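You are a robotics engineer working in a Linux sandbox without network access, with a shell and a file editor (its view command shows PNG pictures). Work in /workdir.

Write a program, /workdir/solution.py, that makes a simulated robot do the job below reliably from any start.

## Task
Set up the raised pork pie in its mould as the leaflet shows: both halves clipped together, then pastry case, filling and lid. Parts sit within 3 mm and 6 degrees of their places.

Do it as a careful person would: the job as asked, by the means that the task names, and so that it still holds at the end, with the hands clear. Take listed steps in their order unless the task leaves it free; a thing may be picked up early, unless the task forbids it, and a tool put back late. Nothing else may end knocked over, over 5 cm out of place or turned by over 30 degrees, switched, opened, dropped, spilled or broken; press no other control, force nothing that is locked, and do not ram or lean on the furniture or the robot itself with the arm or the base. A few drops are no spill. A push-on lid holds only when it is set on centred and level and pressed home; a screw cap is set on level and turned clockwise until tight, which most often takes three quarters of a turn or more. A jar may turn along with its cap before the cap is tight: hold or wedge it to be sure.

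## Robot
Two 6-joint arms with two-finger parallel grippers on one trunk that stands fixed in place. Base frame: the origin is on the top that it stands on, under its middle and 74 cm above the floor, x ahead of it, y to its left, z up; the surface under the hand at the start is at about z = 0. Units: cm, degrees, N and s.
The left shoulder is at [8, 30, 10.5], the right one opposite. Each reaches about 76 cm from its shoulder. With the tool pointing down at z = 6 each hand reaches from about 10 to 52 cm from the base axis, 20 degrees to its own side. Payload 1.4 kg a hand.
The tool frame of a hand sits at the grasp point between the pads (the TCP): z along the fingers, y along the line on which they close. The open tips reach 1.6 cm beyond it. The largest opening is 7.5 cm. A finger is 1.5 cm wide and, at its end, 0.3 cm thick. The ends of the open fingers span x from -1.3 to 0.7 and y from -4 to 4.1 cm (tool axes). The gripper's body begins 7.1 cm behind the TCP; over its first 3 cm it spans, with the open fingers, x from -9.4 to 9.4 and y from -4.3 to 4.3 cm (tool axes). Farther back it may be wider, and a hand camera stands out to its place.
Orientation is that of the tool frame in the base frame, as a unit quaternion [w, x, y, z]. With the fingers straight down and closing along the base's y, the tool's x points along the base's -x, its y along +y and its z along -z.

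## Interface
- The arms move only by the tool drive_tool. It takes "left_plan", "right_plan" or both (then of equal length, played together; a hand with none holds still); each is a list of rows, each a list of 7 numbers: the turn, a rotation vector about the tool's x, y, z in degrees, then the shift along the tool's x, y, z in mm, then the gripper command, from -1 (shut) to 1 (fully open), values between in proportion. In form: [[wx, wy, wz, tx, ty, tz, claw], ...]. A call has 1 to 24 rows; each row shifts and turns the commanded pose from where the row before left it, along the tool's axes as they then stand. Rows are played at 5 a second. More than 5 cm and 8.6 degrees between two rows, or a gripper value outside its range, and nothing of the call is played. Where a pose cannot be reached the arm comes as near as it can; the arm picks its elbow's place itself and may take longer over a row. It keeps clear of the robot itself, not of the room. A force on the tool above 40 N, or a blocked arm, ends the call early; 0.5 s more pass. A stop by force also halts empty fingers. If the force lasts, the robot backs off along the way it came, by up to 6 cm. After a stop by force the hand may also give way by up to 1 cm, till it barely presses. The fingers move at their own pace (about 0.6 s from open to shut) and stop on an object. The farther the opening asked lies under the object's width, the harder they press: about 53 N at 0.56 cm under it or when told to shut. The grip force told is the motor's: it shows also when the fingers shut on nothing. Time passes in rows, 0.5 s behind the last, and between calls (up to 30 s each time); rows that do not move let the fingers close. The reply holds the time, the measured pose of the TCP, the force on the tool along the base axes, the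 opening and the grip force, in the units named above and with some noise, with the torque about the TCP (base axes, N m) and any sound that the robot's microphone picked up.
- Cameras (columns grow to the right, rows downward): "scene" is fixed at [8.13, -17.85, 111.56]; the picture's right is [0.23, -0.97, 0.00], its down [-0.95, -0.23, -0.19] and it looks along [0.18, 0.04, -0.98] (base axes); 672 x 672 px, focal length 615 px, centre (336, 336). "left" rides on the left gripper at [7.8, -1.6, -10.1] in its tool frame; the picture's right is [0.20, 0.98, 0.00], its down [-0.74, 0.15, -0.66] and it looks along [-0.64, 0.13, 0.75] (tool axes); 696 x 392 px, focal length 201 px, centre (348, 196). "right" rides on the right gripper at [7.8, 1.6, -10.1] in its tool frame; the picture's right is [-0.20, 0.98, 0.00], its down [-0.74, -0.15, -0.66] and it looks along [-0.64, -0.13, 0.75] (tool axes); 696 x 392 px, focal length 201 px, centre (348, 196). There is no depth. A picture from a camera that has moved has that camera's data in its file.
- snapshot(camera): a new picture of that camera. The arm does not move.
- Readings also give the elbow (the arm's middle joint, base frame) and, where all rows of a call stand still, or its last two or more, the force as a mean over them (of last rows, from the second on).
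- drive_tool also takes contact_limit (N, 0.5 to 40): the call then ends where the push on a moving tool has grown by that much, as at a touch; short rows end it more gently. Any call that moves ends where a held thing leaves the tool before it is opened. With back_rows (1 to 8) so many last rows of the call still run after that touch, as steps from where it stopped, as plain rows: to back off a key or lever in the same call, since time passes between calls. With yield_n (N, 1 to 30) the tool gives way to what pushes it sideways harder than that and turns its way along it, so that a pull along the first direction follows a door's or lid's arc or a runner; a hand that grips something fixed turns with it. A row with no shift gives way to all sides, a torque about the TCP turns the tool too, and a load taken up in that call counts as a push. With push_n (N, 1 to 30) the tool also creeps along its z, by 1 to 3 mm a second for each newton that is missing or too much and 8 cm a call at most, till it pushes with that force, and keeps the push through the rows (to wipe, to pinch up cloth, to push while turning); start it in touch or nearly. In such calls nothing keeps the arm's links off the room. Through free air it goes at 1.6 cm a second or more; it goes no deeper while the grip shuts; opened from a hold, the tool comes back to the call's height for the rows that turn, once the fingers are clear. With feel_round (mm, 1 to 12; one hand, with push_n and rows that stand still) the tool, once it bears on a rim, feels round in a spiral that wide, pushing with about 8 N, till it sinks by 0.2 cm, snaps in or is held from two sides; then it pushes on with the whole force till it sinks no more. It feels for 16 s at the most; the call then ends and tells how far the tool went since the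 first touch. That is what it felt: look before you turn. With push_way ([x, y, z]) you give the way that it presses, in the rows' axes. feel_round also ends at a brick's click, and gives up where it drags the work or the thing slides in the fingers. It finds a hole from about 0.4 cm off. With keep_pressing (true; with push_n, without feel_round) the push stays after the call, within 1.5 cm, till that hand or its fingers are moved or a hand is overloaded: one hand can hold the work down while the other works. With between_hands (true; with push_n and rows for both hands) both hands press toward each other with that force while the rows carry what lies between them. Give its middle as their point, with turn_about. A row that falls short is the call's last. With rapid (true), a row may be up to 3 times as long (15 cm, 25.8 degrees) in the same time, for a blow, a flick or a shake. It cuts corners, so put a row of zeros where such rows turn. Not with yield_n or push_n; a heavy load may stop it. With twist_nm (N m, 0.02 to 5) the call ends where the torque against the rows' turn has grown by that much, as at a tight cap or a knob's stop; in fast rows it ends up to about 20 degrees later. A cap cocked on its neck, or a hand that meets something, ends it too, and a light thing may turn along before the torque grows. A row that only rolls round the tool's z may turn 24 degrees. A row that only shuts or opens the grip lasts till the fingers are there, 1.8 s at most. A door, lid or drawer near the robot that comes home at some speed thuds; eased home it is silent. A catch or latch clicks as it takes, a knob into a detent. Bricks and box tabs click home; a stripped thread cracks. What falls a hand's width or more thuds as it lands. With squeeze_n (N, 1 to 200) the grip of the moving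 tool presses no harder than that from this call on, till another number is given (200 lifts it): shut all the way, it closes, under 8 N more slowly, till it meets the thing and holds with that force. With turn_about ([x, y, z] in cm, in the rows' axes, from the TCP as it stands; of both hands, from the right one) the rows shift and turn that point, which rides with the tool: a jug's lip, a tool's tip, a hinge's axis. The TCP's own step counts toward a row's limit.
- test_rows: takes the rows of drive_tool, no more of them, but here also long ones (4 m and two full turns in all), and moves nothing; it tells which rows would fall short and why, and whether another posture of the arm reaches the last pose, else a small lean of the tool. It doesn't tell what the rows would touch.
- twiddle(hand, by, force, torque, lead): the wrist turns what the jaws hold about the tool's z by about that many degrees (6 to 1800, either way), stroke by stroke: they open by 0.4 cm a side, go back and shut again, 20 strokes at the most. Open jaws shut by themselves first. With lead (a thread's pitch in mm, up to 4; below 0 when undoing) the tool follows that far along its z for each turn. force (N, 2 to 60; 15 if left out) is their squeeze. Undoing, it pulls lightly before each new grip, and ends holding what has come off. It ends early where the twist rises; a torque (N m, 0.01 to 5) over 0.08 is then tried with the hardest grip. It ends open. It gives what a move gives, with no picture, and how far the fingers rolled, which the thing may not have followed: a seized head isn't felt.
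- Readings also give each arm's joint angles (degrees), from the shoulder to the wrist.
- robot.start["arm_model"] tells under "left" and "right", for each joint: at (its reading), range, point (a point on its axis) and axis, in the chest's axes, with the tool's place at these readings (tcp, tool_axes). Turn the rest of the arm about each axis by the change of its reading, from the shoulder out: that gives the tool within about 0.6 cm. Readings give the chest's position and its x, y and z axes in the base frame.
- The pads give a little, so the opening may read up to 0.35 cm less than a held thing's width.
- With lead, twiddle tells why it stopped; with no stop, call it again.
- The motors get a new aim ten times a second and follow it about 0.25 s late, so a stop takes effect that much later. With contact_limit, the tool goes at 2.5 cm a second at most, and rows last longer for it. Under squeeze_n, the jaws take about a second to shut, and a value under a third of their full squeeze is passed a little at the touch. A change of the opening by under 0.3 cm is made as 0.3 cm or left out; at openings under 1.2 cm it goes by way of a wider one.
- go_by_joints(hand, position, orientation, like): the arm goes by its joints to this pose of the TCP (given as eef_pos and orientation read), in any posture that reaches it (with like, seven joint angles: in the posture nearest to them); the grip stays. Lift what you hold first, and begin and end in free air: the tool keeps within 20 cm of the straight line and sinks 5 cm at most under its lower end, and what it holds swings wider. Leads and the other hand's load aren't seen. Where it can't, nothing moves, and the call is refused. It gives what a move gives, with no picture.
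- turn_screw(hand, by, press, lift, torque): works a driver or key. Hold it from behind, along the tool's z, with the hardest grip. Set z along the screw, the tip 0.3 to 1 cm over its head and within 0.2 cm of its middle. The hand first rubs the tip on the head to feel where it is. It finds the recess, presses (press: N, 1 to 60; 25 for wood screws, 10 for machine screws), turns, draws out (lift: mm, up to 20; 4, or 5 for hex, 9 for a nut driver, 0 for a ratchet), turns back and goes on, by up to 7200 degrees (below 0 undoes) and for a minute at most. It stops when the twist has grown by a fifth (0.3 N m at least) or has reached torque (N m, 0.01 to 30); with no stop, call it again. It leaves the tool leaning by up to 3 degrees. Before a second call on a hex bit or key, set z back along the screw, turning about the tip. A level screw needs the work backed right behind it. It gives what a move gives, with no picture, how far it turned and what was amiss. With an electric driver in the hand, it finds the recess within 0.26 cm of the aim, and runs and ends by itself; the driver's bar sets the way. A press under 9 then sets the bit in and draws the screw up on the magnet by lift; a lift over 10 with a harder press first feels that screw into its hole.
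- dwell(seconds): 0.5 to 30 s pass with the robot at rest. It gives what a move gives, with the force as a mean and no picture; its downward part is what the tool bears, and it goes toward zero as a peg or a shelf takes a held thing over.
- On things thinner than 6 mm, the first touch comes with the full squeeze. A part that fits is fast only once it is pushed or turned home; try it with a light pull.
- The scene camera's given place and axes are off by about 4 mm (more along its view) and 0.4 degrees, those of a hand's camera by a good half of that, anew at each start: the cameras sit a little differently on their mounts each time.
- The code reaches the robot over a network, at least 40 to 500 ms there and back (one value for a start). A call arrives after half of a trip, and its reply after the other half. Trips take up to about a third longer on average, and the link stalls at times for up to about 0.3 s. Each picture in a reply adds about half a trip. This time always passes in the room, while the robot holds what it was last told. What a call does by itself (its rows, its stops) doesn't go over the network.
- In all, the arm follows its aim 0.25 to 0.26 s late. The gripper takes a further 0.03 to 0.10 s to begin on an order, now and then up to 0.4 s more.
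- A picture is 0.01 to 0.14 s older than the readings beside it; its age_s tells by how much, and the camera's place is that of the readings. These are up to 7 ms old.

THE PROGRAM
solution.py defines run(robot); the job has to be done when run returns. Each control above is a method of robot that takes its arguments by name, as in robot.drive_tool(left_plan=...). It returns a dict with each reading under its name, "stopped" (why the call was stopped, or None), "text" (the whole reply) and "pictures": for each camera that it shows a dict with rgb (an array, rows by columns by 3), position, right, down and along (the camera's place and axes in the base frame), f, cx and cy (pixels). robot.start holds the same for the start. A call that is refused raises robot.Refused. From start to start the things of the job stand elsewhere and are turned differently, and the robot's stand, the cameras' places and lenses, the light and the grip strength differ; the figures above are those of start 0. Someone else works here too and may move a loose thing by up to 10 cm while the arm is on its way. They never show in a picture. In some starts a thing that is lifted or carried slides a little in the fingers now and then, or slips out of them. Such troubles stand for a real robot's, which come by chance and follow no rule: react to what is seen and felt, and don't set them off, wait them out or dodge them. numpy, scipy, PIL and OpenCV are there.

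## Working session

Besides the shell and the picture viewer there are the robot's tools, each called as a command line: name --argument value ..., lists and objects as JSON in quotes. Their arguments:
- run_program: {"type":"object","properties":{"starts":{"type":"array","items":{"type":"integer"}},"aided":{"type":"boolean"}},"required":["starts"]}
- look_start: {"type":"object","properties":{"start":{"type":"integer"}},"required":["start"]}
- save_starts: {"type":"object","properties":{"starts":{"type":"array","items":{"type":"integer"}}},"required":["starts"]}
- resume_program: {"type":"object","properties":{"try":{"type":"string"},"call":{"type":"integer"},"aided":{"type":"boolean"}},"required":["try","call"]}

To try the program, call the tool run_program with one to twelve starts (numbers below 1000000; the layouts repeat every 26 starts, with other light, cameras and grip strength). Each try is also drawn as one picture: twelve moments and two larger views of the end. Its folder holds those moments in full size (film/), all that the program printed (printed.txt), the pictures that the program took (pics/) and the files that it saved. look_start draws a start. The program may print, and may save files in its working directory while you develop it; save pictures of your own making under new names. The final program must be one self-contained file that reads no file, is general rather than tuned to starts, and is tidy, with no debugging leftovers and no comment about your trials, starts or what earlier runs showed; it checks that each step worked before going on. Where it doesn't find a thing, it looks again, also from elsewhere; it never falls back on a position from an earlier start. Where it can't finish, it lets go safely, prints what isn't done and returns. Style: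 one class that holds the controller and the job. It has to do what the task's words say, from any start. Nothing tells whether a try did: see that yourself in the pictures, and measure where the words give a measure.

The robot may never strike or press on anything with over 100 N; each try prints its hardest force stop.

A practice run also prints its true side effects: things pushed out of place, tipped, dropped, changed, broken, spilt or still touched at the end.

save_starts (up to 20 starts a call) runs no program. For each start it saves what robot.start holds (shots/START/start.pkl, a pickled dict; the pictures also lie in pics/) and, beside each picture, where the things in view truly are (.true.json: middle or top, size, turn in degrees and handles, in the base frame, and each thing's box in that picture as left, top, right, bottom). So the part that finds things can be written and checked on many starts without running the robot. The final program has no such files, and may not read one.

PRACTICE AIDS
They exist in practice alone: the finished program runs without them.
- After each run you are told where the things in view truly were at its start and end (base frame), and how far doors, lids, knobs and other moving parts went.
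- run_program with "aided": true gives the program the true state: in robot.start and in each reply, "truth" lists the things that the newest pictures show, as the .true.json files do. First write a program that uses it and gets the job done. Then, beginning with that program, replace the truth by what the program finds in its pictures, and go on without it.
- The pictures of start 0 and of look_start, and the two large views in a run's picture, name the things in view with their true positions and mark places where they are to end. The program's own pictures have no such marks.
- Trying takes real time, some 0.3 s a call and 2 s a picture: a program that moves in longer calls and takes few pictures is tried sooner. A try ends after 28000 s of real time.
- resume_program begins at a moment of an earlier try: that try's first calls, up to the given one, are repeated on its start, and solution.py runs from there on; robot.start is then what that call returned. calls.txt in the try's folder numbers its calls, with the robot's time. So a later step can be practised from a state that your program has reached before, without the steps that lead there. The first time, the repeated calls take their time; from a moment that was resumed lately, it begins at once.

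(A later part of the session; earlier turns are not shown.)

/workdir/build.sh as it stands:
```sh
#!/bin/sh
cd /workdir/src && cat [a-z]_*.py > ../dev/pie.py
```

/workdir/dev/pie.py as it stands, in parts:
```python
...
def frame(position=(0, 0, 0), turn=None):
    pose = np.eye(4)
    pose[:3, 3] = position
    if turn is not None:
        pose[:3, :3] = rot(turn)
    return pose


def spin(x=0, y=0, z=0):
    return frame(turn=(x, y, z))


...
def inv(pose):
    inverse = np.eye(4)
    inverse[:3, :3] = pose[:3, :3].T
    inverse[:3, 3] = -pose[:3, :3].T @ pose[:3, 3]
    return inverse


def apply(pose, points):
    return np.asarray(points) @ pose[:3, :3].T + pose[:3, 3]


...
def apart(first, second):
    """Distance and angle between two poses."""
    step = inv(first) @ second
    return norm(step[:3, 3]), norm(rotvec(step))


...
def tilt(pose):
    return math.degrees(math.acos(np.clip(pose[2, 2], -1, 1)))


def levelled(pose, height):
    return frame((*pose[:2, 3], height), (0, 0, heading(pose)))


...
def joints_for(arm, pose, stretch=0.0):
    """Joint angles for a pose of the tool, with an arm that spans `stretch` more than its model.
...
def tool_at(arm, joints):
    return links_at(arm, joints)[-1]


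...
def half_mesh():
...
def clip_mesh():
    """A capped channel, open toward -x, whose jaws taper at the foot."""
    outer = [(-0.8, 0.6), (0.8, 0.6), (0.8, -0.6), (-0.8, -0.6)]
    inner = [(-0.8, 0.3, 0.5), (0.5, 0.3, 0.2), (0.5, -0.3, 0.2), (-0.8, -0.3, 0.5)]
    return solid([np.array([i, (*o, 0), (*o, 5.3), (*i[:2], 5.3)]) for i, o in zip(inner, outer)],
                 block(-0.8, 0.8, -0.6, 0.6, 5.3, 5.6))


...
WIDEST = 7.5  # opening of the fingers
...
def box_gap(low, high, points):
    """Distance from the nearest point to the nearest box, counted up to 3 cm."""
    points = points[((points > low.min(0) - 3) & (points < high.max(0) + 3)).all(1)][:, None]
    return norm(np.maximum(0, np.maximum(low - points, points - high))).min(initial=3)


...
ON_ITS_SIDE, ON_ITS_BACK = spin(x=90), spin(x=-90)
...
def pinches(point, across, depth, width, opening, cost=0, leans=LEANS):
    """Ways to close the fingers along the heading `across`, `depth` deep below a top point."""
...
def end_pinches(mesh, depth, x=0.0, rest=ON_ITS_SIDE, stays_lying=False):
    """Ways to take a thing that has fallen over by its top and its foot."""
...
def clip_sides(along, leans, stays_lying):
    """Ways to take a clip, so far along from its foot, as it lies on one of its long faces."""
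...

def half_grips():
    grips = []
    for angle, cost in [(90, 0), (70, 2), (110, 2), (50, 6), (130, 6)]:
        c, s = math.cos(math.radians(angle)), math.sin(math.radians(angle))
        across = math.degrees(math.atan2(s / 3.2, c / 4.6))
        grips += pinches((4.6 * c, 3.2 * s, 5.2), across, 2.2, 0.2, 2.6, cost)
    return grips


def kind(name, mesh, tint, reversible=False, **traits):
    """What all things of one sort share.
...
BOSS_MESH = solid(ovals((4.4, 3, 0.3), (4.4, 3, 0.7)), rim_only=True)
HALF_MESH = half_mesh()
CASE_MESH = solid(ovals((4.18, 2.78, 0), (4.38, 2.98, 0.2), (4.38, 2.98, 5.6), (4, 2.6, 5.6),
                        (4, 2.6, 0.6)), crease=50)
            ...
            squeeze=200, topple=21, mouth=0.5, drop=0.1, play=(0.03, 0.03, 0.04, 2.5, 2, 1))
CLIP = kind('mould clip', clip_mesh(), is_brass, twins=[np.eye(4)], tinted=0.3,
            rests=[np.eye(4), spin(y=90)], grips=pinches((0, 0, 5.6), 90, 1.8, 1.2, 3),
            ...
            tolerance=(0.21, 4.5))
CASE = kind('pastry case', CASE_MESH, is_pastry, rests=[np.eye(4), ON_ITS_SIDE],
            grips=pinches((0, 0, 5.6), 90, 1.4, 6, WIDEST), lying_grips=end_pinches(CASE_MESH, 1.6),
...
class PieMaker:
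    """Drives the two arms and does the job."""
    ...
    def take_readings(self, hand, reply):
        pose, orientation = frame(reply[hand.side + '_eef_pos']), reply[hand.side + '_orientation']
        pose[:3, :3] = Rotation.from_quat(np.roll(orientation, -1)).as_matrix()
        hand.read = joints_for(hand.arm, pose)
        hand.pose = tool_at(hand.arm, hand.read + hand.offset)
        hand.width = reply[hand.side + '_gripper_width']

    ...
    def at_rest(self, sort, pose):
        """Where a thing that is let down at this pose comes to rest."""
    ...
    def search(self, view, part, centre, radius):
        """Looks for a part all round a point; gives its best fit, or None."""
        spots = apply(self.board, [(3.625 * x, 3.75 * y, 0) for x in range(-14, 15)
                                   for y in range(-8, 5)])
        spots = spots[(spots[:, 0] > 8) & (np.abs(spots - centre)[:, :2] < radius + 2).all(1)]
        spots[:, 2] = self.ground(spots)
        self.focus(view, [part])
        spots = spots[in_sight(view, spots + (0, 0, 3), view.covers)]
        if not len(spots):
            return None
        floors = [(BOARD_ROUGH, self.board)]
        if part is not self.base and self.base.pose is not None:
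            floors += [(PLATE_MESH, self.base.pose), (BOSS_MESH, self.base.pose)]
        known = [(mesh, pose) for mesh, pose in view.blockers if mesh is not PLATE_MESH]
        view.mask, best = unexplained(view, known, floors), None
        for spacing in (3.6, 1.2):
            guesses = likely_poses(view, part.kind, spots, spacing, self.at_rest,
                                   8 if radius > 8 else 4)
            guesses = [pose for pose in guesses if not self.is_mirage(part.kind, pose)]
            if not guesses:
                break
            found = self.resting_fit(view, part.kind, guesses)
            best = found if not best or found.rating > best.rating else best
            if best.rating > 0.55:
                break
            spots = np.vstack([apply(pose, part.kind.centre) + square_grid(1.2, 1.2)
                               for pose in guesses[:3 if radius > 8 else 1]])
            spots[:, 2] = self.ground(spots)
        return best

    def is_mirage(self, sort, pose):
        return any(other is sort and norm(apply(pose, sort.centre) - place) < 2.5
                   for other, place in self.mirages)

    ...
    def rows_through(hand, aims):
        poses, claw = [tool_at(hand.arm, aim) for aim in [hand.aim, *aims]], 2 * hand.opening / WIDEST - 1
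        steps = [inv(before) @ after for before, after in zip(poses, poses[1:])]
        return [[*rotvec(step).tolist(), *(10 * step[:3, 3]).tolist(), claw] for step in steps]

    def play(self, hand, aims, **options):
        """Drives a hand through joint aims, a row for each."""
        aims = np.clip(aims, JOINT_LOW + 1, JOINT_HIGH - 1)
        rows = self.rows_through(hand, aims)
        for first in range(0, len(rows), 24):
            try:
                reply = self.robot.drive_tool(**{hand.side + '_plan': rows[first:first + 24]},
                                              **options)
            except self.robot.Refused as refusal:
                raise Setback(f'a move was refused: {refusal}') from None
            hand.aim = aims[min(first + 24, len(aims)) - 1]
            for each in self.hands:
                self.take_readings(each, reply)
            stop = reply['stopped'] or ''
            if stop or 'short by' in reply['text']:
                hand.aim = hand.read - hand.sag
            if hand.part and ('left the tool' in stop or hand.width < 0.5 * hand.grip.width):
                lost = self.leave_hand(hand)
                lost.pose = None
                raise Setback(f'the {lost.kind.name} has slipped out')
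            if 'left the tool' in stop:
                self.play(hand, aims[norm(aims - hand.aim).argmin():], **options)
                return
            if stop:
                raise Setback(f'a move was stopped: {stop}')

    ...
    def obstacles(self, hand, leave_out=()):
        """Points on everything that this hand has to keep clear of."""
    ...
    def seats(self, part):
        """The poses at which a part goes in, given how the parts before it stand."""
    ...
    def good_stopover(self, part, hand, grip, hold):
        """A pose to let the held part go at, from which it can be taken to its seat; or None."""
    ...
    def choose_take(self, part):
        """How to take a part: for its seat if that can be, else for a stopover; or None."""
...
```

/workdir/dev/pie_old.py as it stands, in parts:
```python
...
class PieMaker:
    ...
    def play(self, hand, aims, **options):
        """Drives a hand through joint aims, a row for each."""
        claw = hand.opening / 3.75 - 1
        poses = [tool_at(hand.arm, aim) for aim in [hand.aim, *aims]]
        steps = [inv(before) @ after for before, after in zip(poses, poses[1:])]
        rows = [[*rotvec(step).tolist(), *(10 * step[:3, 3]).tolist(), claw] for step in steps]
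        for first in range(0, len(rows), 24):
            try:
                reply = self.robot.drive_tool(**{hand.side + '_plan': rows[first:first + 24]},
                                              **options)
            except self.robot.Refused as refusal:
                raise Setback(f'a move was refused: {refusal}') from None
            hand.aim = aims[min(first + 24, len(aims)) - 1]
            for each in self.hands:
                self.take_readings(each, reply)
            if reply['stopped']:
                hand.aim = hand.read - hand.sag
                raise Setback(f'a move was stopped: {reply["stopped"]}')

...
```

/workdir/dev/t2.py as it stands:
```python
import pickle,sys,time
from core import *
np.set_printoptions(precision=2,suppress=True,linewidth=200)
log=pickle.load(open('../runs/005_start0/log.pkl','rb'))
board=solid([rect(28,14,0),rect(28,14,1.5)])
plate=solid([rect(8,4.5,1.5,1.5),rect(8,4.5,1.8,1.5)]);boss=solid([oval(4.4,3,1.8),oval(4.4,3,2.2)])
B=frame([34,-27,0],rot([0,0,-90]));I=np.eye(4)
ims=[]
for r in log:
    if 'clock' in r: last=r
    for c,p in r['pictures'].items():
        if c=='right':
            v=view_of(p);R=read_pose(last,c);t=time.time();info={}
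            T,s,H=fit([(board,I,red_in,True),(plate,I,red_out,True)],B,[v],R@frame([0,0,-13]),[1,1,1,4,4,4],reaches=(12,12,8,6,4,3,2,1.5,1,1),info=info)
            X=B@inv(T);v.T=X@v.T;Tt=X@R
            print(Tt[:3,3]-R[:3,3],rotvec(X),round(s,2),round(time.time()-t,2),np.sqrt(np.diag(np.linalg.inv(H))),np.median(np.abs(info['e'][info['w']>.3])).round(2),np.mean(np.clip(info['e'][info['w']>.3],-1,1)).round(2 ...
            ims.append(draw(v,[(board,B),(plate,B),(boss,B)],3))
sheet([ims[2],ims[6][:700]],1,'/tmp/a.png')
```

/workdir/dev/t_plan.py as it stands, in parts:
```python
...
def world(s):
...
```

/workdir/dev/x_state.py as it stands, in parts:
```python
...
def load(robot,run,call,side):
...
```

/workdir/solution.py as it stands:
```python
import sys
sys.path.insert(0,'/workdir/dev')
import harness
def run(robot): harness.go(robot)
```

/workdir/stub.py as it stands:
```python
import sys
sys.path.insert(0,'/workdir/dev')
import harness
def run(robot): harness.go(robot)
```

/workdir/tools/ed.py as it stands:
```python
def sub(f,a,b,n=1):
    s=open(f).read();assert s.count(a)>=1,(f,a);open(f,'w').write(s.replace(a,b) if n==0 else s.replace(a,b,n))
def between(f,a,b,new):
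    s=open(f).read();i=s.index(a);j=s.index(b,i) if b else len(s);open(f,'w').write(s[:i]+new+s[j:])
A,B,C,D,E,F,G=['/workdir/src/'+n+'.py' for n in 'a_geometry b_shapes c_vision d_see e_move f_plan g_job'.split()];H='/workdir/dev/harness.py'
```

```bash
cd /workdir; grep "^1\(0[6-9]\|1[0-9]\)" runs/050_start160/dev.log | cut -c1-200; python3 - <<'EOF'
import pickle,numpy as np
st,calls=pickle.load(open('/workdir/runs/050_start160/calls.pkl','rb'))
for c in range(109,122):
    n,k,r=calls[c-1]
    if n=='drive_tool':print(c,[len(v) for v in k.values()],list(k),r['right_eef_pos'],r['right_joint angles'],r['stopped'])
print(calls[117][2]['text'][:900])
print(np.round(calls[116][1]['right_plan'],1)[:,:6].tolist())
print(np.round(calls[117][1]['right_plan'],1)[:,:6].tolist())
EOF
```

```text
106  fingers 0 -> 1.12 60.2 N
107   glide r 1 [ 24. -21.  10.] miss [ 0.02  0.01 -0.07]
108  look r fix 0.12 brd 0.88 held 0.72 at [-13.09 -9.34 2.85|-0.1 0.5 -6.5] e(0.1 0.1 -0.0 -1 1/1) Fz0.0
108  INJECT clip 0.65
110  SETBACK the mould clip has slipped out
111  fingers 1.2 -> 1.2 0.0 N
112   glide r 1 [ 28. -22.  17.] miss [-2.74 -0.76 -0.67]
115   glide r 3 [  1. -57.  16.] miss [39.33 15.15 -0.37]
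116  stock clip off [ -4. -25.  -0.] 68 (0, 0)
116  take clip right 3.5 [0.61 -0.00 5.38|15.7 -0.0 179.3]  [ 21.  -7. 123.  54.  -1.  -8.]
118  !! right hand out of reach, approached as far as the arm can: row 1 (row 1: the arm would meet the robot's body; short by 0.5 cm and 0.0 degrees)
118   glide r 2 [ 28. -22.  13.] miss [-23.98   0.7    0.64]
119  look r fix 0.16 brd 0.18
119  SETBACK the mould clip is not where it was
109 [24] ['right_plan'] [27.77, -20.95, 13.01] [24.0, 2.6, 0.0, 101.1, 77.5, 90.6, -5.4] None
110 [16] ['right_plan'] [28.52, -21.29, 13.12] [20.6, 4.0, 0.0, 99.3, 78.0, 90.6, 5.5] injected: the held thing left the tool
111 [2] ['right_plan'] [28.54, -21.26, 13.11] [20.7, 3.9, 0.0, 99.3, 77.9, 90.6, 5.4] None
112 [21] ['right_plan'] [25.74, -21.98, 16.65] [28.4, -3.9, 0.0, 99.0, 85.6, 90.0, -32.7] None
113 [24] ['right_plan'] [38.34, -34.9, 16.14] [-3.3, 16.9, 0.0, 76.4, 84.6, 88.6, -50.8] None
114 [24] ['right_plan'] [40.61, -40.65, 15.9] [-12.9, 26.6, 0.0, 63.5, 87.3, 89.2, -41.2] None
115 [4] ['right_plan'] [40.62, -40.65, 15.89] [-12.9, 26.6, 0.0, 63.5, 87.3, 89.2, -41.2] None
117 [24] ['right_plan'] [3.58, -20.49, 14.19] [123.9, -37.5, 0.0, 125.4, 85.5, 93.1, -32.9] None
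118 [16] ['right_plan'] [3.31, -20.65, 14.15] [125.4, -37.5, 0.0, 125.5, 85.5, 93.2, -31.4] None
120 [18] ['right_plan'] [2.96, -20.91, 18.48] [128.8, -47.8, 0.0, 118.5, 86.9, 94.7, -26.5] None
121 [24] ['right_plan'] [20.91, -22.71, 17.65] [33.5, -30.0, 0.0, 114.6, 76.6, 92.0, -20.5] None
clock: 318.6
left_eef_pos: [1.28, 56.8, 16.44]
left_orientation: [0.0, 0.767, -0.642, -0.001]
left_force: [-0.4, -0.8, -0.3]
left_wrist_torque: [0.0, 0.03, 0.01]
left_gripper_width: 7.52
left_grasp_force: 0.0
left_joint angles: [-100.0, 10.2, 0.0, 84.5, 85.3, 90.1, 0.1]
left_elbow: [4.82, 36.61, 36.5]
right_eef_pos: [3.31, -20.65, 14.15]
right_orientation: [-0.059, 0.977, -0.202, -0.022]
right_force: [1.7, 1.3, 0.4]
right_wrist_torque: [0.03, 0.0, 0.0]
right_gripper_width: 7.52
right_grasp_force: 0.1
right_joint angles: [125.4, -37.5, 0.0, 125.5, 85.5, 93.2, -31.4]
right_elbow: [14.09, -41.49, 31.49]
right hand out of reach, approached as far as the arm can: row 1 (row 1: the arm would meet the robot's body; short by 0.5 cm and 0.0 degrees)
right joints allow a turn about the tool's z of: [100.0, 0.0]
chest position: [-0.0, -0.01, 10.5]
chest axes: [[1.0, 0.0, 0.0], [0.0, 1.0, 0.0], [0.0
[[0.0, -0.4, -7.6, -3.3, 22.7, -0.7], [-0.0, -0.4, -7.6, -4.5, 22.9, -0.6], [-0.0, -0.4, -7.6, -5.8, 23.1, -0.5], [-0.0, -0.4, -7.6, -7.0, 23.3, -0.4], [-0.0, -0.4, -7.6, -8.3, 23.4, -0.3], [-0.1, -0.4, -7.6, -9.6, 23.4, -0.1], [-0.1, -0.4, -7.6, -10.9, 23.4, -0.0], [-0.1, -0.4, -7.6, -12.2, 23.3, 0.1], [-0.1, -0.4, -7.6, -13.6, 23.1, 0.2], [-0.1, -0.4, -7.6, -14.9, 22.9, 0.3], [-0.1, -0.4, -7.6, -16.3, 22.6, 0.5], [-0.1, -0.4, -7.6, -17.6, 22.3, 0.6], [-0.1, -0.4, -7.6, -19.0, 21.9, 0.7], [-0.2, -0.4, -7.6, -20.3, 21.4, 0.8], [-0.2, -0.4, -7.6, -21.7, 20.9, 1.0], [-0.2, -0.5, -7.6, -23.0, 20.2, 1.1],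 [-0.2, -0.5, -7.6, -24.3, 19.6, 1.2], [0.3, -0.4, -0.0, -0.3, -0.3, 0.3], [0.5, -0.6, -0.0, -0.3, -0.3, 0.3], [0.5, -0.6, -0.0, -0.3, -0.3, 0.3], [0.3, -0.4, -0.0, -0.4, -0.3, 0.3], [0.2, -0.2, -0.0, -0.4, -0.3, 0.3], [0.1, 0.1, 0.1, -2.0, 3.4, 0.4], [-0.0, -0.1, -0.0, -1.6, 4.2, 0.6]]
[[-0.0, -0.1, -0.0, -2.4, 7.4, 0.9], [-0.1, -0.2, -0.0, -3.4, 12.7, 1.3], [-0.2, -0.4, -0.0, -4.3, 21.7, 1.9], [-0.3, -0.6, -0.1, -3.4, 35.9, 2.7], [-0.4, -0.6, -0.1, 0.7, 34.6, 2.4], [-0.5, -0.6, -0.1, 4.6, 32.9, 2.1], [-0.6, -0.6, -0.1, 8.2, 30.7, 1.9], [-0.5, -0.4, -0.0, 8.1, 21.4, 1.3], [-0.3, -0.2, -0.0, 5.7, 12.6, 0.7], [-0.2, -0.2, -0.0, 3.7, 7.5, 0.5], [-0.1, -0.1, -0.0, 2.2, 4.6, 0.3], [-0.1, -0.1, -0.0, 1.2, 2.8, 0.2], [-0.1, -0.0, -0.0, 0.6, 1.7, 0.1], [0.0, 0.0, 0.0, 0.0, 0.0, 0.0], [0.0, 0.0, 0.0, 0.0, 0.0, 0.0], [-0.1, 0.1, -0.1, -0.5, -0.5, -0.2]]
```

```bash
cd /workdir; PYTHONPATH=tools python3 - <<'EOF'
from ed import *
sub(E,"""            if stop or 'short by' in reply['text']:
""","""            if stop or 'short by' in reply['text'] or np.abs(hand.read - hand.aim).max() > 10:
""")
sub(E,"""        poses, claw = [tool_at(hand.arm, aim) for aim in [hand.aim, *aims]], 2 * hand.opening / WIDEST - 1
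        steps = [inv(before) @ after for before, after in zip(poses, poses[1:])]
""","""        poses = [tool_at(hand.arm, aim) for aim in [hand.aim, *aims]]
        steps = [inv(before) @ after for before, after in zip(poses, poses[1:])]
        claw = 2 * hand.opening / WIDEST - 1
""")
sub(D,"""            guesses = [pose for pose in guesses if not self.is_mirage(part.kind, pose)]
""","""            if radius > 20:
                guesses = [pose for pose in guesses if not self.is_mirage(part.kind, pose)]
""")
EOF
./build.sh; cd dev; export OMP_NUM_THREADS=1; python3 - <<'EOF'
import pickle,glob,numpy as np
from dbg import *
# how far do read joints lie from the aim in natural runs? (sum of rows vs. read pose)
for d in sorted(glob.glob('/workdir/runs/048_*'))[:4]:
    st,calls=pickle.load(open(d+'/calls.pkl','rb'))
    class F:start=st
    m=PieMaker(F);worst=0
    T={h.side:h.pose.copy() for h in m.hands}
    for n,k,r in calls:
        if n!='drive_tool':continue
        for h in m.hands:
            m.take_readings(h,r)
            for row in k.get(h.side+'_plan',[]):T[h.side]=T[h.side]@frame(np.array(row[3:6])/10,row[:3])
            if r['stopped'] or 'short by' in r['text']:T[h.side]=h.pose.copy()
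            worst=max(worst,np.abs(joints_for(h.arm,T[h.side])-h.read).max())
    print(d,worst)
EOF
python3 /tmp/t2.py 050_start165 175 177
```

```text
/workdir/runs/048_start131 2.1665984975776382
/workdir/runs/048_start144 1.4399411131169728
/workdir/runs/048_start147 3.0305278060486884
/workdir/runs/048_start148 5.578491608396327
175 rest rating 0.24 sup 0.24 shown 1.00 tint 1.00 (array([ 0.03, -0.46,  0.2 ]), 80.91760743061957, (90, 90))
175 true rating 0.06 sup 0.06 shown 1.00 tint 1.00 (array([-0.17, -0.21,  0.33]), 31.819326282569136, (94, 90))
175 search3 rating 0.36 sup 0.36 shown 1.00 tint 1.00 (array([-1.92,  0.41,  2.2 ]), 0.5693831664982554, (0, 90))
175 search12 rating 0.36 sup 0.36 shown 1.00 tint 1.00 (array([-1.92,  0.41,  2.2 ]), 0.5693831664982554, (0, 90))
177 rest rating 0.40 sup 0.40 shown 1.00 tint 1.00 (array([-1.65,  0.55,  2.2 ]), 89.22079507875395, (0, 90))
177 true rating 0.11 sup 0.12 shown 1.00 tint 0.99 (array([0.14, 0.12, 0.33]), 30.529949340335293, (94, 90))
177 search3 rating 0.41 sup 0.41 shown 1.00 tint 1.00 (array([-0.85,  0.37,  2.2 ]), -88.84015017196248, (0, 90))
177 search12 rating 0.40 sup 0.40 shown 1.00 tint 1.00 (array([-2.7 ,  0.83,  2.2 ]), -89.16903406331346, (0, 90))
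```

View /tmp/m.png

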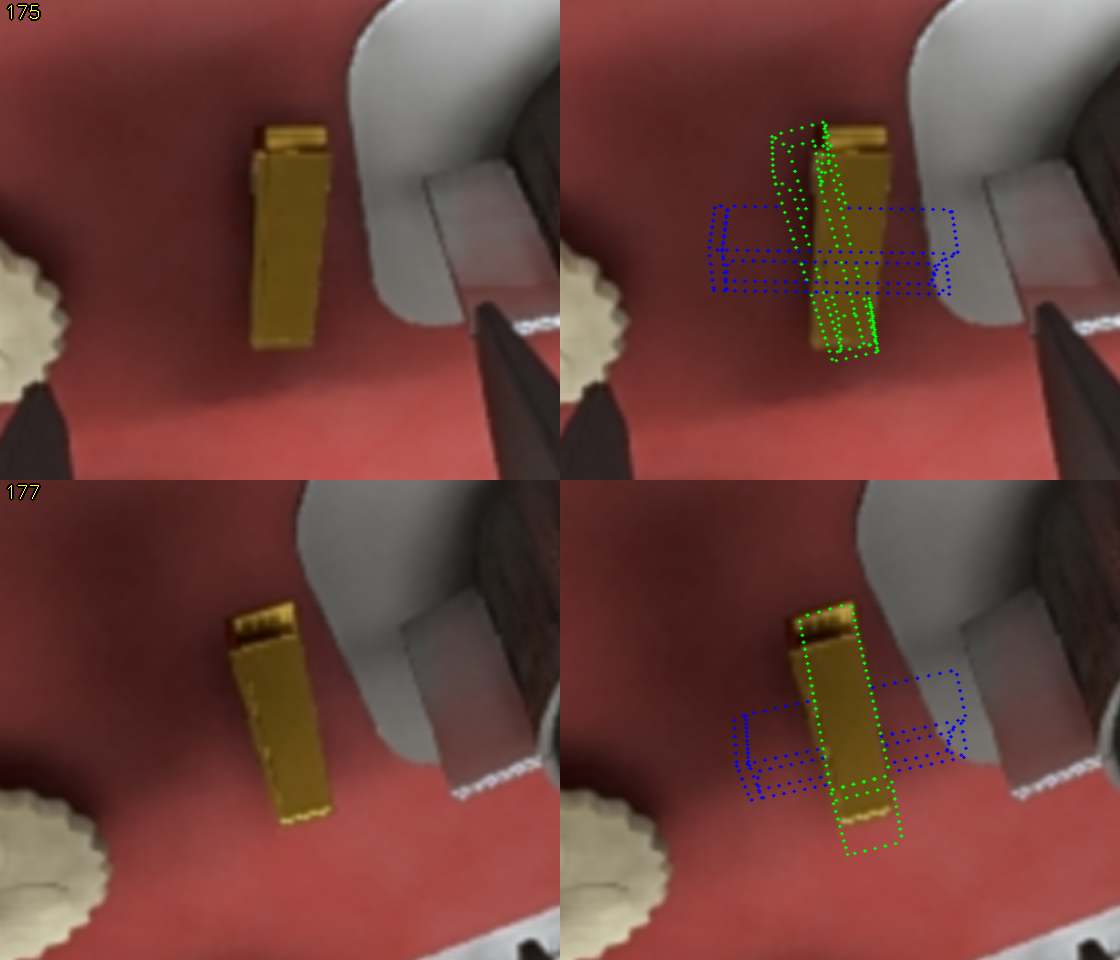

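```bash
cd /workdir; PYTHONPATH=tools python3 - <<'EOF'
from ed import *
between(B,"CLIP = kind(","CASE = kind(",'''CLIP = kind('mould clip', CLIP_MESH, is_brass, twins=[np.eye(4)], tinted=0.3,
            rests=[np.eye(4), ON_ITS_SIDE, spin(y=90)], grips=pinches((0, 0, 5.6), 90, 1.8, 1.2, 3),
            spare_grips=pinches((0, 0, 5.6), 0, 1.8, 1.6, 3, cost=8),
            lying_grips=[grip for grip in clip_sides(4.5, (-37, -32), False)
                         if grip.pose[2, 2] < 0],
            turning_grips=(clip_sides(2.8, (-10, 5, -25), True) + clip_sides(1.1, (-37, -10), True)
                           + clip_sides(4.5, (-10,), True) + clip_ends()),
            squeeze=200, mouth=5.2, drop=0.25, leeway=0.14, play=(0.03, 0.03, 0.06, 1, 1, 1),
            tolerance=(0.21, 4.5))
''')
sub(B,"HALF_MESH = half_mesh()\n","HALF_MESH, CLIP_MESH = half_mesh(), clip_mesh()\n")
sub(B,"def half_grips():",'''def clip_ends():
    """Ways to take a lying clip that has no room at its sides."""
    grips = [grip for roll, height in zip(range(0, 360, 90), (1.2, 1.6) * 2)
             for grip in end_pinches(CLIP_MESH, height - 0.4, 0, ON_ITS_SIDE @ spin(z=roll), True)]
    for grip in grips:
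        grip.cost += 8
    return grips


def half_grips():''')
EOF
./build.sh; cd dev; export OMP_NUM_THREADS=1; python3 /tmp/t2.py 050_start165 125 175 177 188| grep -v true; python3 t_find.py 050_start165 clip 122 157;  python3 t_find.py 050_start160 clip 116 152; python3 t_find.py 048_start149 clip 187; python3 t_find.py 042_start125 clip 210 304; ls t_*.py; cat t_fall.py 2>/dev/null | head -40
```

```text
125 rest rating 0.47 sup 0.47 shown 1.00 tint 1.00 (array([-0.  , -0.13,  0.  ]), 17.624909037175044, (90, 90))
125 search3 rating 0.58 sup 0.58 shown 0.81 tint 1.00 (array([0.06, 0.43, 0.  ]), 86.63367005234898, (90, 90))
125 search12 rating 0.58 sup 0.58 shown 0.80 tint 1.00 (array([0.06, 0.46, 0.  ]), 78.61161847655973, (90, 90))
175 rest rating 0.24 sup 0.24 shown 1.00 tint 1.00 (array([ 0.03, -0.46,  0.2 ]), 80.91760743061957, (90, 90))
175 search3 rating 0.63 sup 0.63 shown 1.00 tint 1.00 (array([ 0.1 , -0.04, -0.  ]), 0.041332634889499786, (90, 90))
175 search12 rating 0.63 sup 0.63 shown 1.00 tint 1.00 (array([ 0.1 , -0.04, -0.  ]), 0.041332634889499786, (90, 90))
177 rest rating 0.40 sup 0.40 shown 1.00 tint 1.00 (array([-1.65,  0.55,  2.2 ]), 89.22079507875395, (0, 90))
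177 search3 rating 0.67 sup 0.67 shown 1.00 tint 1.00 (array([ 0.08, -0.06, -0.  ]), 0.44089038155811977, (90, 90))
177 search12 rating 0.67 sup 0.67 shown 1.00 tint 1.00 (array([ 0.08, -0.06, -0.  ]), 0.44089038155811977, (90, 90))
188 rest rating 0.31 sup 0.31 shown 1.00 tint 1.00 (array([-1.83,  0.95,  2.2 ]), 85.91513428508881, (0, 90))
188 search3 rating 0.58 sup 0.58 shown 1.00 tint 1.00 (array([ 0.08, -0.08, -0.  ]), -0.06177364987058809, (90, 90))
188 search12 rating 0.58 sup 0.58 shown 1.00 tint 1.00 (array([ 0.08, -0.08, -0.  ]), -0.06177364987058809, (90, 90))
122 rating 0.57 sup 0.57 shown 0.62 tint 1.00 [19.48 -0.31  2.37] 90
157 rating 0.74 sup 0.74 shown 0.90 tint 1.00 [34.25 -7.23  2.16] 90
116 rating 0.67 sup 0.67 shown 1.00 tint 1.00 [ 28.25 -21.63   4.4 ] 0
152 rating 0.65 sup 0.65 shown 1.00 tint 1.00 [ 28.24 -21.62   4.4 ] 0
187 rating 0.68 sup 0.68 shown 1.00 tint 1.00 [ 25.92 -12.11   2.23] 90
210 rating 0.73 sup 0.73 shown 0.97 tint 1.00 [26.51 -6.85  2.23] 90
304 rating 0.70 sup 0.70 shown 0.74 tint 1.00 [22.88 15.04  2.23] 90
t_berth.py
t_bias.py
t_cal.py
t_clip.py
t_cmd.py
t_cov.py
t_crop.py
t_empty.py
t_fil.py
t_fill.py
t_find.py
t_half.py
t_hand.py
t_held.py
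t_hold.py
t_insp.py
t_joints.py
t_lid.py
t_lying.py
t_mem.py
t_mnt.py
t_off.py
t_plan.py
t_pred.py
t_reg.py
t_rel.py
t_rest.py
t_rim.py
t_scale.py
t_scale2.py
t_scale3.py
t_scene.py
t_seat.py
t_seat2.py
t_shape.py
t_slides.py
t_sq.py
t_stay.py
t_stock.py
t_truth.py
t_x.py
```

```bash
cd /workdir/dev; cat t_lying.py
```

```text
from t_plan import *
rng=np.random.default_rng(1)
for s in map(int,sys.argv[1:]):
    m=world(s);out=[];t=time.time()
    for p in m.parts[:2]:p.pose=m.seats(p)[0];p.placed=True
    p=m.parts[2]
    for k in range(5):
        while True:
            P=m.at_rest(CLIP,m.board@frame((rng.uniform(-20,20),rng.uniform(-15,4),0),(0,0,rng.uniform(0,360)))@spin(y=90)@spin(z=90*rng.integers(4)))
            O=m.obstacles(m.hands[0],[p]);O=O[O[:,2]>1.7]
            if tilt(P)>80 and box_gap(CLIP.mesh.corners.min(0,keepdims=True),CLIP.mesh.corners.max(0,keepdims=True),apply(inv(P),O))>.3:break
        p.pose=P;o=''
        for i in range(4):
            w=m.choose_take(p)
            if not w:o+='FAIL'+str(apply(inv(m.board),apply(P,CLIP.centre)).round());break
            o+=w.hand.side[0]+('S' if w.seat is not None else 't' if w.grip.rest is not None else 'u')
            if w.seat is not None:break
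            p.pose=m.good_stopover(p,w.hand,w.grip,inv(w.grip.pose))
        out.append(o)
    print(s,'%.0fs'%(time.time()-t),*out,flush=True)
```

```bash
cd /workdir/dev; export OMP_NUM_THREADS=1; cat > t_fall.py <<'EOF'
"""t_fall.py index layouts.. : plans for parts that fell at random beside their way to the seat"""
from t_plan import *
rng=np.random.default_rng(1);idx=int(sys.argv[1]);bad=n=0
for s in map(int,sys.argv[2:]):
    m=world(s);out=[];t=time.time()
    for p in m.parts[:idx]:p.pose=min(m.seats(p),key=lambda q:apart(q,p.pose)[0]);p.placed=True
    p=m.parts[idx];K=p.kind;a=apply(p.pose,K.centre);b=min(m.seats(p),key=lambda q:apart(q,p.pose)[0])[:3,3]
    for k in range(4):
        while True:
            c=a+rng.uniform(0,.9)*(b-a)+rng.normal(0,2.5,3);R=K.rests[rng.integers(len(K.rests))]
            if K is CLIP:R=R@spin(z=180*rng.integers(2))
            P=m.at_rest(K,frame(c,(0,0,rng.uniform(0,360)))@R@frame(-K.centre))
            O=m.obstacles(m.hands[0],[p]);O=O[O[:,2]>2.3]
            if box_gap(K.mesh.corners.min(0,keepdims=True),K.mesh.corners.max(0,keepdims=True),apply(inv(P),O))>.1:break
        p.pose=P;o='';p.left_at=p.fell=None;n+=1
        for i in range(5):
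            w=m.choose_take(p)
            if not w:o+='FAIL'+str(apply(inv(m.board),apply(p.pose,K.centre)).round())+'t%d'%tilt(p.pose);bad+=1;break
            o+=w.hand.side[0]+('S' if w.seat is not None else 't' if w.grip.rest is not None else 'u')
            if w.seat is not None:break
            q=m.good_stopover(p,w.hand,w.grip,inv(w.grip.pose));p.pose=levelled(q,1.5) if w.grip.rest is None else q;p.left_at,p.fell=p.pose,None
        out.append(o)
    print(s,'%.0fs'%(time.time()-t),*out,flush=True)
print('failed',bad,'of',n)
EOF
(python3 t_fall.py 2 $(seq 0 25) > /tmp/f2.txt; python3 t_fall.py 1 $(seq 0 25) > /tmp/f1.txt) & (python3 t_fall.py 3 $(seq 0 25) > /tmp/f3.txt; python3 t_fall.py 5 $(seq 0 25) > /tmp/f5.txt;  python3 t_fall.py 4 $(seq 0 25) > /tmp/f4.txt); wait; for i in 1 2 3 4 5; do echo == $i; grep "FAIL\|failed" /tmp/f$i.txt; done
```

```text
== 1
10 0s rurS rurS FAIL[-6. 14.  3.]t117 FAIL[-6. 13.  4.]t36
14 0s rurS FAIL[-7.  5.  3.]t90 rS FAIL[-10.  -2.   3.]t90
19 0s FAIL[-8.  3.  3.]t90 lulS lS lulS
23 0s FAIL[-14.  14.   3.]t100 lulS lS lulS
failed 6 of 104
== 2
10 0s FAIL[ 11. -13.   2.]t90 rS rS rtlurS
11 0s rS rS FAIL[ 6. -5.  2.]t88 rtlurS
13 0s rtlurS rtlurS FAIL[ 7. -3.  2.]t90 rS
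14 1s FAIL[ 8. -4.  2.]t96 rtlurS rtlulS rtlurS
16 1s rS rtlurS FAIL[3. 0. 5.]t0 rtlurS
20 1s FAIL[ 3. -1.  5.]t0 rtlurS rtlurS rtlurS
21 1s rtrurS rtlulS rtlulS FAIL[ 5. -6.  3.]t94
failed 7 of 104
== 3
8 1s FAIL[-7.  4.  3.]t90 rurS rS rtlurS
14 1s lurS FAIL[-6. -1.  5.]t0 rS ltrurS
21 1s rurS FAIL[-4. -7.  2.]t88 lulS rtrulS
failed 3 of 104
== 4
12 0s FAIL[ 4. 14.  6.]t126 rurS rurS rurS
19 0s rS FAIL[9. 2. 5.]t93 rS rS
22 0s rS FAIL[ 4. 15.  5.]t77 rS rS
failed 3 of 104
== 5
2 0s rurS FAIL[ 10. -16.   2.]t0 rS FAIL[ 15. -16.   3.]t50
4 1s FAIL[ 8. -4.  4.]t90 rurS rurS rurS
11 0s FAIL[ 16. -16.   3.]t23 rurS rurS rurS
failed 4 of 104
```

```bash
cd /workdir; ./build.sh; cp stub.py solution.py; cp -r src /tmp/src_ctx15b
```

```text
(no output)
```

run_program --starts '[183,188,189,191,197,199,201,203,205,184]' --aided true

```text
start 183: the program ran to its end; ended at 844 s after 311 calls; force stops 0; side effects: none; picture: runs/052_start183/film.png
truly, at the start (base frame, cm): mould half middle [26.0, 23.8, 3.9], turned 76.0 degrees; mould half middle [40.5, 0.3, 4.1], turned 128.0 degrees; mould clip middle [19.5, 11.0, 4.3], turned -90.0 degrees; mould clip middle [19.5, -15.0, 4.3], turned -90.0 degrees; pastry case middle [41.2, -16.7, 4.3], turned 64.0 degrees; pork filling middle [37.9, -26.0, 3.6], turned 6.0 degrees; pastry lid middle [28.5, -22.0, 3.7], turned -90.0 degrees; mould base middle [29.0, -2.0, 1.9], turned -90.0 degrees; red prep board middle [29.0, -2.0, 1.8], turned -90.0 degrees; pork pie leaflet middle [57.8, -1.2, 13.3], turned -88.0 degrees
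truly, at the end (base frame, cm): mould half middle [30.7, -2.0, 4.4], turned -90.0 degrees; mould half middle [27.3, -2.1, 4.4], turned 90.0 degrees; mould clip middle [29.0, 4.2, 4.6], turned 90.0 degrees; mould clip middle [28.9, -8.2, 4.6], turned -90.0 degrees; pastry case middle [29.0, -1.9, 5.0], turned 91.0 degrees; pork filling middle [29.1, -1.9, 4.8], turned 90.0 degrees; pastry lid middle [29.1, -2.0, 8.6], turned -90.0 degrees
Setback: the pastry case is not where it was.
The pie is set up.

start 188: the program ran to its end; ended at 3249 s after 1007 calls; force stops 0; side effects: none; picture: runs/052_start188/film.png
truly, at the start (base frame, cm): mould half middle [39.3, 27.6, 4.1], turned 98.0 degrees; mould half middle [47.5, 21.9, 4.1], turned 99.0 degrees; mould clip middle [24.5, 16.0, 4.3], turned -90.0 degrees; mould clip middle [24.5, -10.0, 4.3], turned -90.0 degrees; pastry case middle [45.7, -3.2, 4.3], turned -102.0 degrees; pork filling middle [24.2, -18.5, 3.6], turned -90.0 degrees; pastry lid middle [33.5, -17.0, 3.7], turned -90.0 degrees; mould base middle [34.0, 3.0, 1.9], turned -90.0 degrees; red prep board middle [34.0, 3.0, 1.8], turned -90.0 degrees; pork pie leaflet middle [64.3, -5.4, 13.3], turned -87.0 degrees
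truly, at the end (base frame, cm): mould half middle [32.6, 2.7, 4.4], turned 88.0 degrees; mould clip middle [34.6, 8.7, 4.6], turned 88.0 degrees; mould clip middle [34.1, -3.6, 4.6], turned -92.0 degrees; pastry case middle [34.2, 2.7, 5.0], turned -91.0 degrees; pork filling middle [34.2, 2.9, 4.8], turned -90.0 degrees; pastry lid middle [33.5, -17.0, 3.7], turned -90.0 degrees; pork pie leaflet middle [64.3, -5.4, 13.3], turned -87.0 degrees; mould base middle [34.3, 2.7, 1.9], turned -92.0 degrees; red prep board middle [34.0, 3.0, 1.8], turned -90.0 degrees
The mould half is 0.3 cm and 1 degrees off its place.
Setback: the mould clip has slipped out.
Setback: the mould clip has slipped out.
Setback: the mould clip has slipped out.
Setback: the mould clip has slipped out.
Setback: the mould clip has slipped out.
Setback: the mould clip does not go in.
Setback: the mould clip does not go in.
Setback: the mould clip has slipped out.
Setback: the mould clip has slipped out.
Setback: the mould half is not where it was.
Setback: the mould half cannot be reached.
Setback: the mould half is not where it was.
Setback: the mould half cannot be reached.
Setback: the mould half is not where it was.
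Setback: the mould half is not where it was.
Setback: the mould half cannot be reached.
Setback: the mould half is not where it was.
Setback: the mould half cannot be reached.
FAILED RuntimeError('too many setbacks')

start 189: the program ran to its end; ended at 858 s after 317 calls; force stops 0; side effects: none; picture: runs/052_start189/film.png
truly, at the start (base frame, cm): mould half middle [26.4, 23.6, 4.1], turned -142.0 degrees; mould half middle [40.1, 11.4, 4.1], turned -125.0 degrees; mould clip middle [19.5, 11.0, 4.3], turned -90.0 degrees; mould clip middle [19.5, -15.0, 4.3], turned -90.0 degrees; pastry case middle [41.1, -15.1, 4.3], turned -10.0 degrees; pork filling middle [20.8, -31.3, 3.2], turned -105.0 degrees; pastry lid middle [28.5, -22.0, 3.7], turned -90.0 degrees; pork pie leaflet middle [59.7, -6.5, 13.3], turned -88.0 degrees; mould base middle [29.0, -2.0, 1.9], turned -90.0 degrees; red prep board middle [29.0, -2.0, 1.8], turned -90.0 degrees
truly, at the end (base frame, cm): mould half middle [30.6, -2.0, 4.4], turned -89.0 degrees; mould half middle [27.3, -2.0, 4.4], turned 91.0 degrees; mould clip middle [28.8, 4.1, 4.6], turned 90.0 degrees; mould clip middle [29.0, -8.1, 4.6], turned -90.0 degrees; pastry case middle [29.0, -2.0, 5.0], turned 89.0 degrees; pastry lid middle [29.1, -2.1, 8.6], turned -91.0 degrees
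Setback: the mould half is not where it was.
The pie is set up.

start 191: the program ran to its end; ended at 809 s after 337 calls; force stops 0; side effects: none; picture: runs/052_start191/film.png
truly, at the start (base frame, cm): mould half middle [40.8, 28.0, 4.1], turned -127.0 degrees; mould half middle [44.5, 9.2, 4.1], turned -105.0 degrees; mould clip middle [24.5, 16.0, 4.3], turned -90.0 degrees; mould clip middle [24.5, -10.0, 4.3], turned -90.0 degrees; pastry case middle [45.8, -16.0, 4.3], turned -112.0 degrees; pork filling middle [20.2, -6.5, 3.6], turned 92.0 degrees; pastry lid middle [33.5, -17.0, 3.7], turned -90.0 degrees; mould base middle [34.0, 3.0, 1.9], turned -90.0 degrees; red prep board middle [34.0, 3.0, 1.8], turned -90.0 degrees; pork pie leaflet middle [64.0, 6.1, 13.3], turned -97.0 degrees
truly, at the end (base frame, cm): mould half middle [32.3, 2.9, 4.4], turned 90.0 degrees; mould half middle [35.7, 3.0, 4.4], turned -90.0 degrees; mould clip middle [33.9, 9.1, 4.6], turned 91.0 degrees; mould clip middle [34.0, -3.1, 4.6], turned -89.0 degrees; pastry case middle [34.0, 3.1, 5.0], turned -90.0 degrees; pork filling middle [33.9, 3.0, 4.8], turned 90.0 degrees; pastry lid middle [34.1, 3.0, 8.6], turned -90.0 degrees
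The pie is set up.

start 197: the program ran to its end; ended at 936 s after 378 calls; force stops 0; side effects: none; picture: runs/052_start197/film.png
truly, at the start (base frame, cm): mould half middle [25.0, 0.8, 4.1], turned -83.0 degrees; mould half middle [40.9, 19.7, 4.1], turned 89.0 degrees; mould clip middle [24.5, 16.0, 4.3], turned -90.0 degrees; mould clip middle [24.5, -10.0, 4.3], turned -90.0 degrees; pastry case middle [44.0, -13.2, 4.3], turned -66.0 degrees; pork filling middle [43.6, -26.6, 3.1], turned 50.0 degrees; pastry lid middle [33.5, -17.0, 3.7], turned -90.0 degrees; mould base middle [34.0, 3.0, 1.9], turned -90.0 degrees; red prep board middle [34.0, 3.0, 1.8], turned -90.0 degrees; pork pie leaflet middle [65.7, 8.9, 13.3], turned -88.0 degrees
truly, at the end (base frame, cm): mould half middle [35.7, 3.0, 4.4], turned -90.0 degrees; mould half middle [32.3, 3.0, 4.4], turned 91.0 degrees; mould clip middle [33.9, 9.2, 4.6], turned 90.0 degrees; mould clip middle [34.0, -3.3, 4.6], turned -90.0 degrees; pastry case middle [33.9, 3.1, 5.0], turned 91.0 degrees; pork filling middle [33.9, 3.1, 4.8], turned 95.0 degrees; pastry lid middle [34.1, 3.0, 8.6], turned -90.0 degrees
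Setback: the mould half has slipped out.
The pie is set up.

start 199: the program ran to its end; ended at 821 s after 354 calls; force stops 0; side effects: none; picture: runs/052_start199/film.png
truly, at the start (base frame, cm): mould half middle [26.5, 21.0, 3.7], turned -80.0 degrees; mould half middle [44.4, 1.9, 4.1], turned -115.0 degrees; mould clip middle [24.5, 6.0, 4.3], turned -90.0 degrees; mould clip middle [24.5, -20.0, 4.3], turned -90.0 degrees; pastry case middle [43.2, -21.4, 4.3], turned 104.0 degrees; pork filling middle [25.5, -36.9, 3.0], turned -101.0 degrees; pastry lid middle [33.5, -27.0, 3.7], turned -90.0 degrees; mould base middle [34.0, -7.0, 1.9], turned -90.0 degrees; red prep board middle [34.0, -7.0, 1.8], turned -90.0 degrees; pork pie leaflet middle [64.1, -3.6, 13.3], turned -86.0 degrees
truly, at the end (base frame, cm): mould half middle [35.7, -7.0, 4.4], turned -90.0 degrees; mould half middle [32.4, -7.0, 4.4], turned 90.0 degrees; mould clip middle [34.0, -0.9, 4.6], turned 90.0 degrees; mould clip middle [34.1, -13.1, 4.6], turned -90.0 degrees; pastry case middle [34.0, -7.1, 5.0], turned -90.0 degrees; pastry lid middle [34.0, -7.1, 8.6], turned -92.0 degrees
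Setback: the mould half has slipped out.
Setback: the mould half has slipped out.
Setback: the pork filling has slipped out.
The pie is set up.

start 201: the program ran to its end; ended at 818 s after 351 calls; force stops 0; side effects: none; picture: runs/052_start201/film.png
truly, at the start (base frame, cm): mould half middle [24.9, 26.3, 4.1], turned 157.0 degrees; mould half middle [44.9, 23.3, 4.1], turned -45.0 degrees; mould clip middle [24.5, 16.0, 4.3], turned -90.0 degrees; mould clip middle [24.5, -10.0, 4.3], turned -90.0 degrees; pastry case middle [44.3, -19.5, 4.3], turned -25.0 degrees; pork filling middle [32.0, -27.5, 2.9], turned 85.0 degrees; pastry lid middle [33.5, -17.0, 3.7], turned -90.0 degrees; mould base middle [34.0, 3.0, 1.9], turned -90.0 degrees; red prep board middle [34.0, 3.0, 1.8], turned -90.0 degrees; pork pie leaflet middle [63.0, -6.0, 13.3], turned -85.0 degrees
truly, at the end (base frame, cm): mould half middle [32.3, 3.0, 4.4], turned 90.0 degrees; mould half middle [35.7, 3.0, 4.4], turned -91.0 degrees; mould clip middle [34.1, 9.1, 4.6], turned 90.0 degrees; mould clip middle [33.9, -3.1, 4.6], turned -90.0 degrees; pastry case middle [34.0, 2.9, 5.0], turned 90.0 degrees; pastry lid middle [34.0, 3.0, 8.6], turned -90.0 degrees
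The pastry lid is 0.2 cm and 2 degrees off its place.
The pie is set up.

start 203: the program ran to its end; ended at 995 s after 376 calls; force stops 0; side effects: none; picture: runs/052_start203/film.png
truly, at the start (base frame, cm): mould half middle [40.7, 24.9, 1.7], turned 168.0 degrees; mould half middle [44.1, 9.3, 4.1], turned -177.0 degrees; mould clip middle [24.5, 6.0, 4.3], turned -90.0 degrees; mould clip middle [24.5, -20.0, 4.3], turned -90.0 degrees; pastry case middle [43.5, -27.0, 4.3], turned -90.0 degrees; pork filling middle [24.2, -14.4, 3.6], turned -3.0 degrees; pastry lid middle [33.5, -27.0, 3.7], turned -90.0 degrees; mould base middle [34.0, -7.0, 1.9], turned -90.0 degrees; red prep board middle [34.0, -7.0, 1.8], turned -90.0 degrees; pork pie leaflet middle [64.7, -11.9, 13.3], turned -95.0 degrees
truly, at the end (base frame, cm): mould half middle [32.3, -6.9, 4.4], turned 90.0 degrees; mould half middle [35.7, -6.9, 4.4], turned -90.0 degrees; mould clip middle [33.9, -0.8, 4.6], turned 90.0 degrees; mould clip middle [33.9, -13.3, 4.6], turned -90.0 degrees; pastry case middle [34.0, -7.0, 5.0], turned -90.0 degrees; pastry lid middle [34.2, -7.0, 8.6], turned -90.0 degrees
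The mould half is 0.3 cm and 1 degrees off its place.
The pie is set up.

start 205: the program ran to its end; ended at 885 s after 381 calls; force stops 0; side effects: none; picture: runs/052_start205/film.png
truly, at the start (base frame, cm): mould half middle [32.9, 19.6, 3.8], turned 43.0 degrees; mould half middle [45.8, 9.5, 4.1], turned 61.0 degrees; mould clip middle [24.5, 6.0, 4.3], turned -90.0 degrees; mould clip middle [24.5, -20.0, 4.3], turned -90.0 degrees; pastry case middle [43.8, -20.8, 4.3], turned -102.0 degrees; pork filling middle [15.3, -20.5, 2.3], turned 101.0 degrees; pastry lid middle [33.5, -27.0, 3.7], turned -90.0 degrees; mould base middle [34.0, -7.0, 1.9], turned -90.0 degrees; red prep board middle [34.0, -7.0, 1.8], turned -90.0 degrees; pork pie leaflet middle [63.8, -12.0, 13.3], turned -92.0 degrees
truly, at the end (base frame, cm): mould half middle [35.7, -7.1, 4.4], turned -90.0 degrees; mould half middle [32.3, -7.0, 4.4], turned 90.0 degrees; mould clip middle [34.0, -0.9, 4.6], turned 90.0 degrees; mould clip middle [34.0, -13.2, 4.6], turned -90.0 degrees; pastry case middle [34.1, -7.1, 5.0], turned -90.0 degrees; pork filling middle [34.1, -7.0, 4.8], turned -95.0 degrees; pastry lid middle [34.1, -7.0, 8.6], turned -90.0 degrees
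The pie is set up.

start 184: the program ran to its end; ended at 758 s after 305 calls; force stops 0; side effects: none; picture: runs/052_start184/film.png
truly, at the start (base frame, cm): mould half middle [25.6, -2.9, 4.1], turned 14.0 degrees; mould half middle [39.4, -14.7, 4.1], turned -178.0 degrees; mould clip middle [19.5, -14.0, 4.3], turned -90.0 degrees; mould clip middle [19.5, -40.0, 4.3], turned -90.0 degrees; pastry case middle [40.7, -39.8, 4.3], turned 7.0 degrees; pork filling middle [11.6, -42.1, 2.3], turned 89.0 degrees; pastry lid middle [28.5, -47.0, 3.7], turned -90.0 degrees; mould base middle [29.0, -27.0, 1.9], turned -90.0 degrees; red prep board middle [29.0, -27.0, 1.8], turned -90.0 degrees
truly, at the end (base frame, cm): mould half middle [27.3, -27.0, 4.4], turned 90.0 degrees; mould clip middle [28.9, -21.0, 4.6], turned 90.0 degrees; mould clip middle [28.9, -33.1, 4.6], turned -90.0 degrees; pastry case middle [29.0, -26.9, 5.0], turned 89.0 degrees; pastry lid middle [29.1, -26.9, 8.6], turned -91.0 degrees
The mould clip is 0.3 cm and 1 degrees off its place.
The pie is set up.
```

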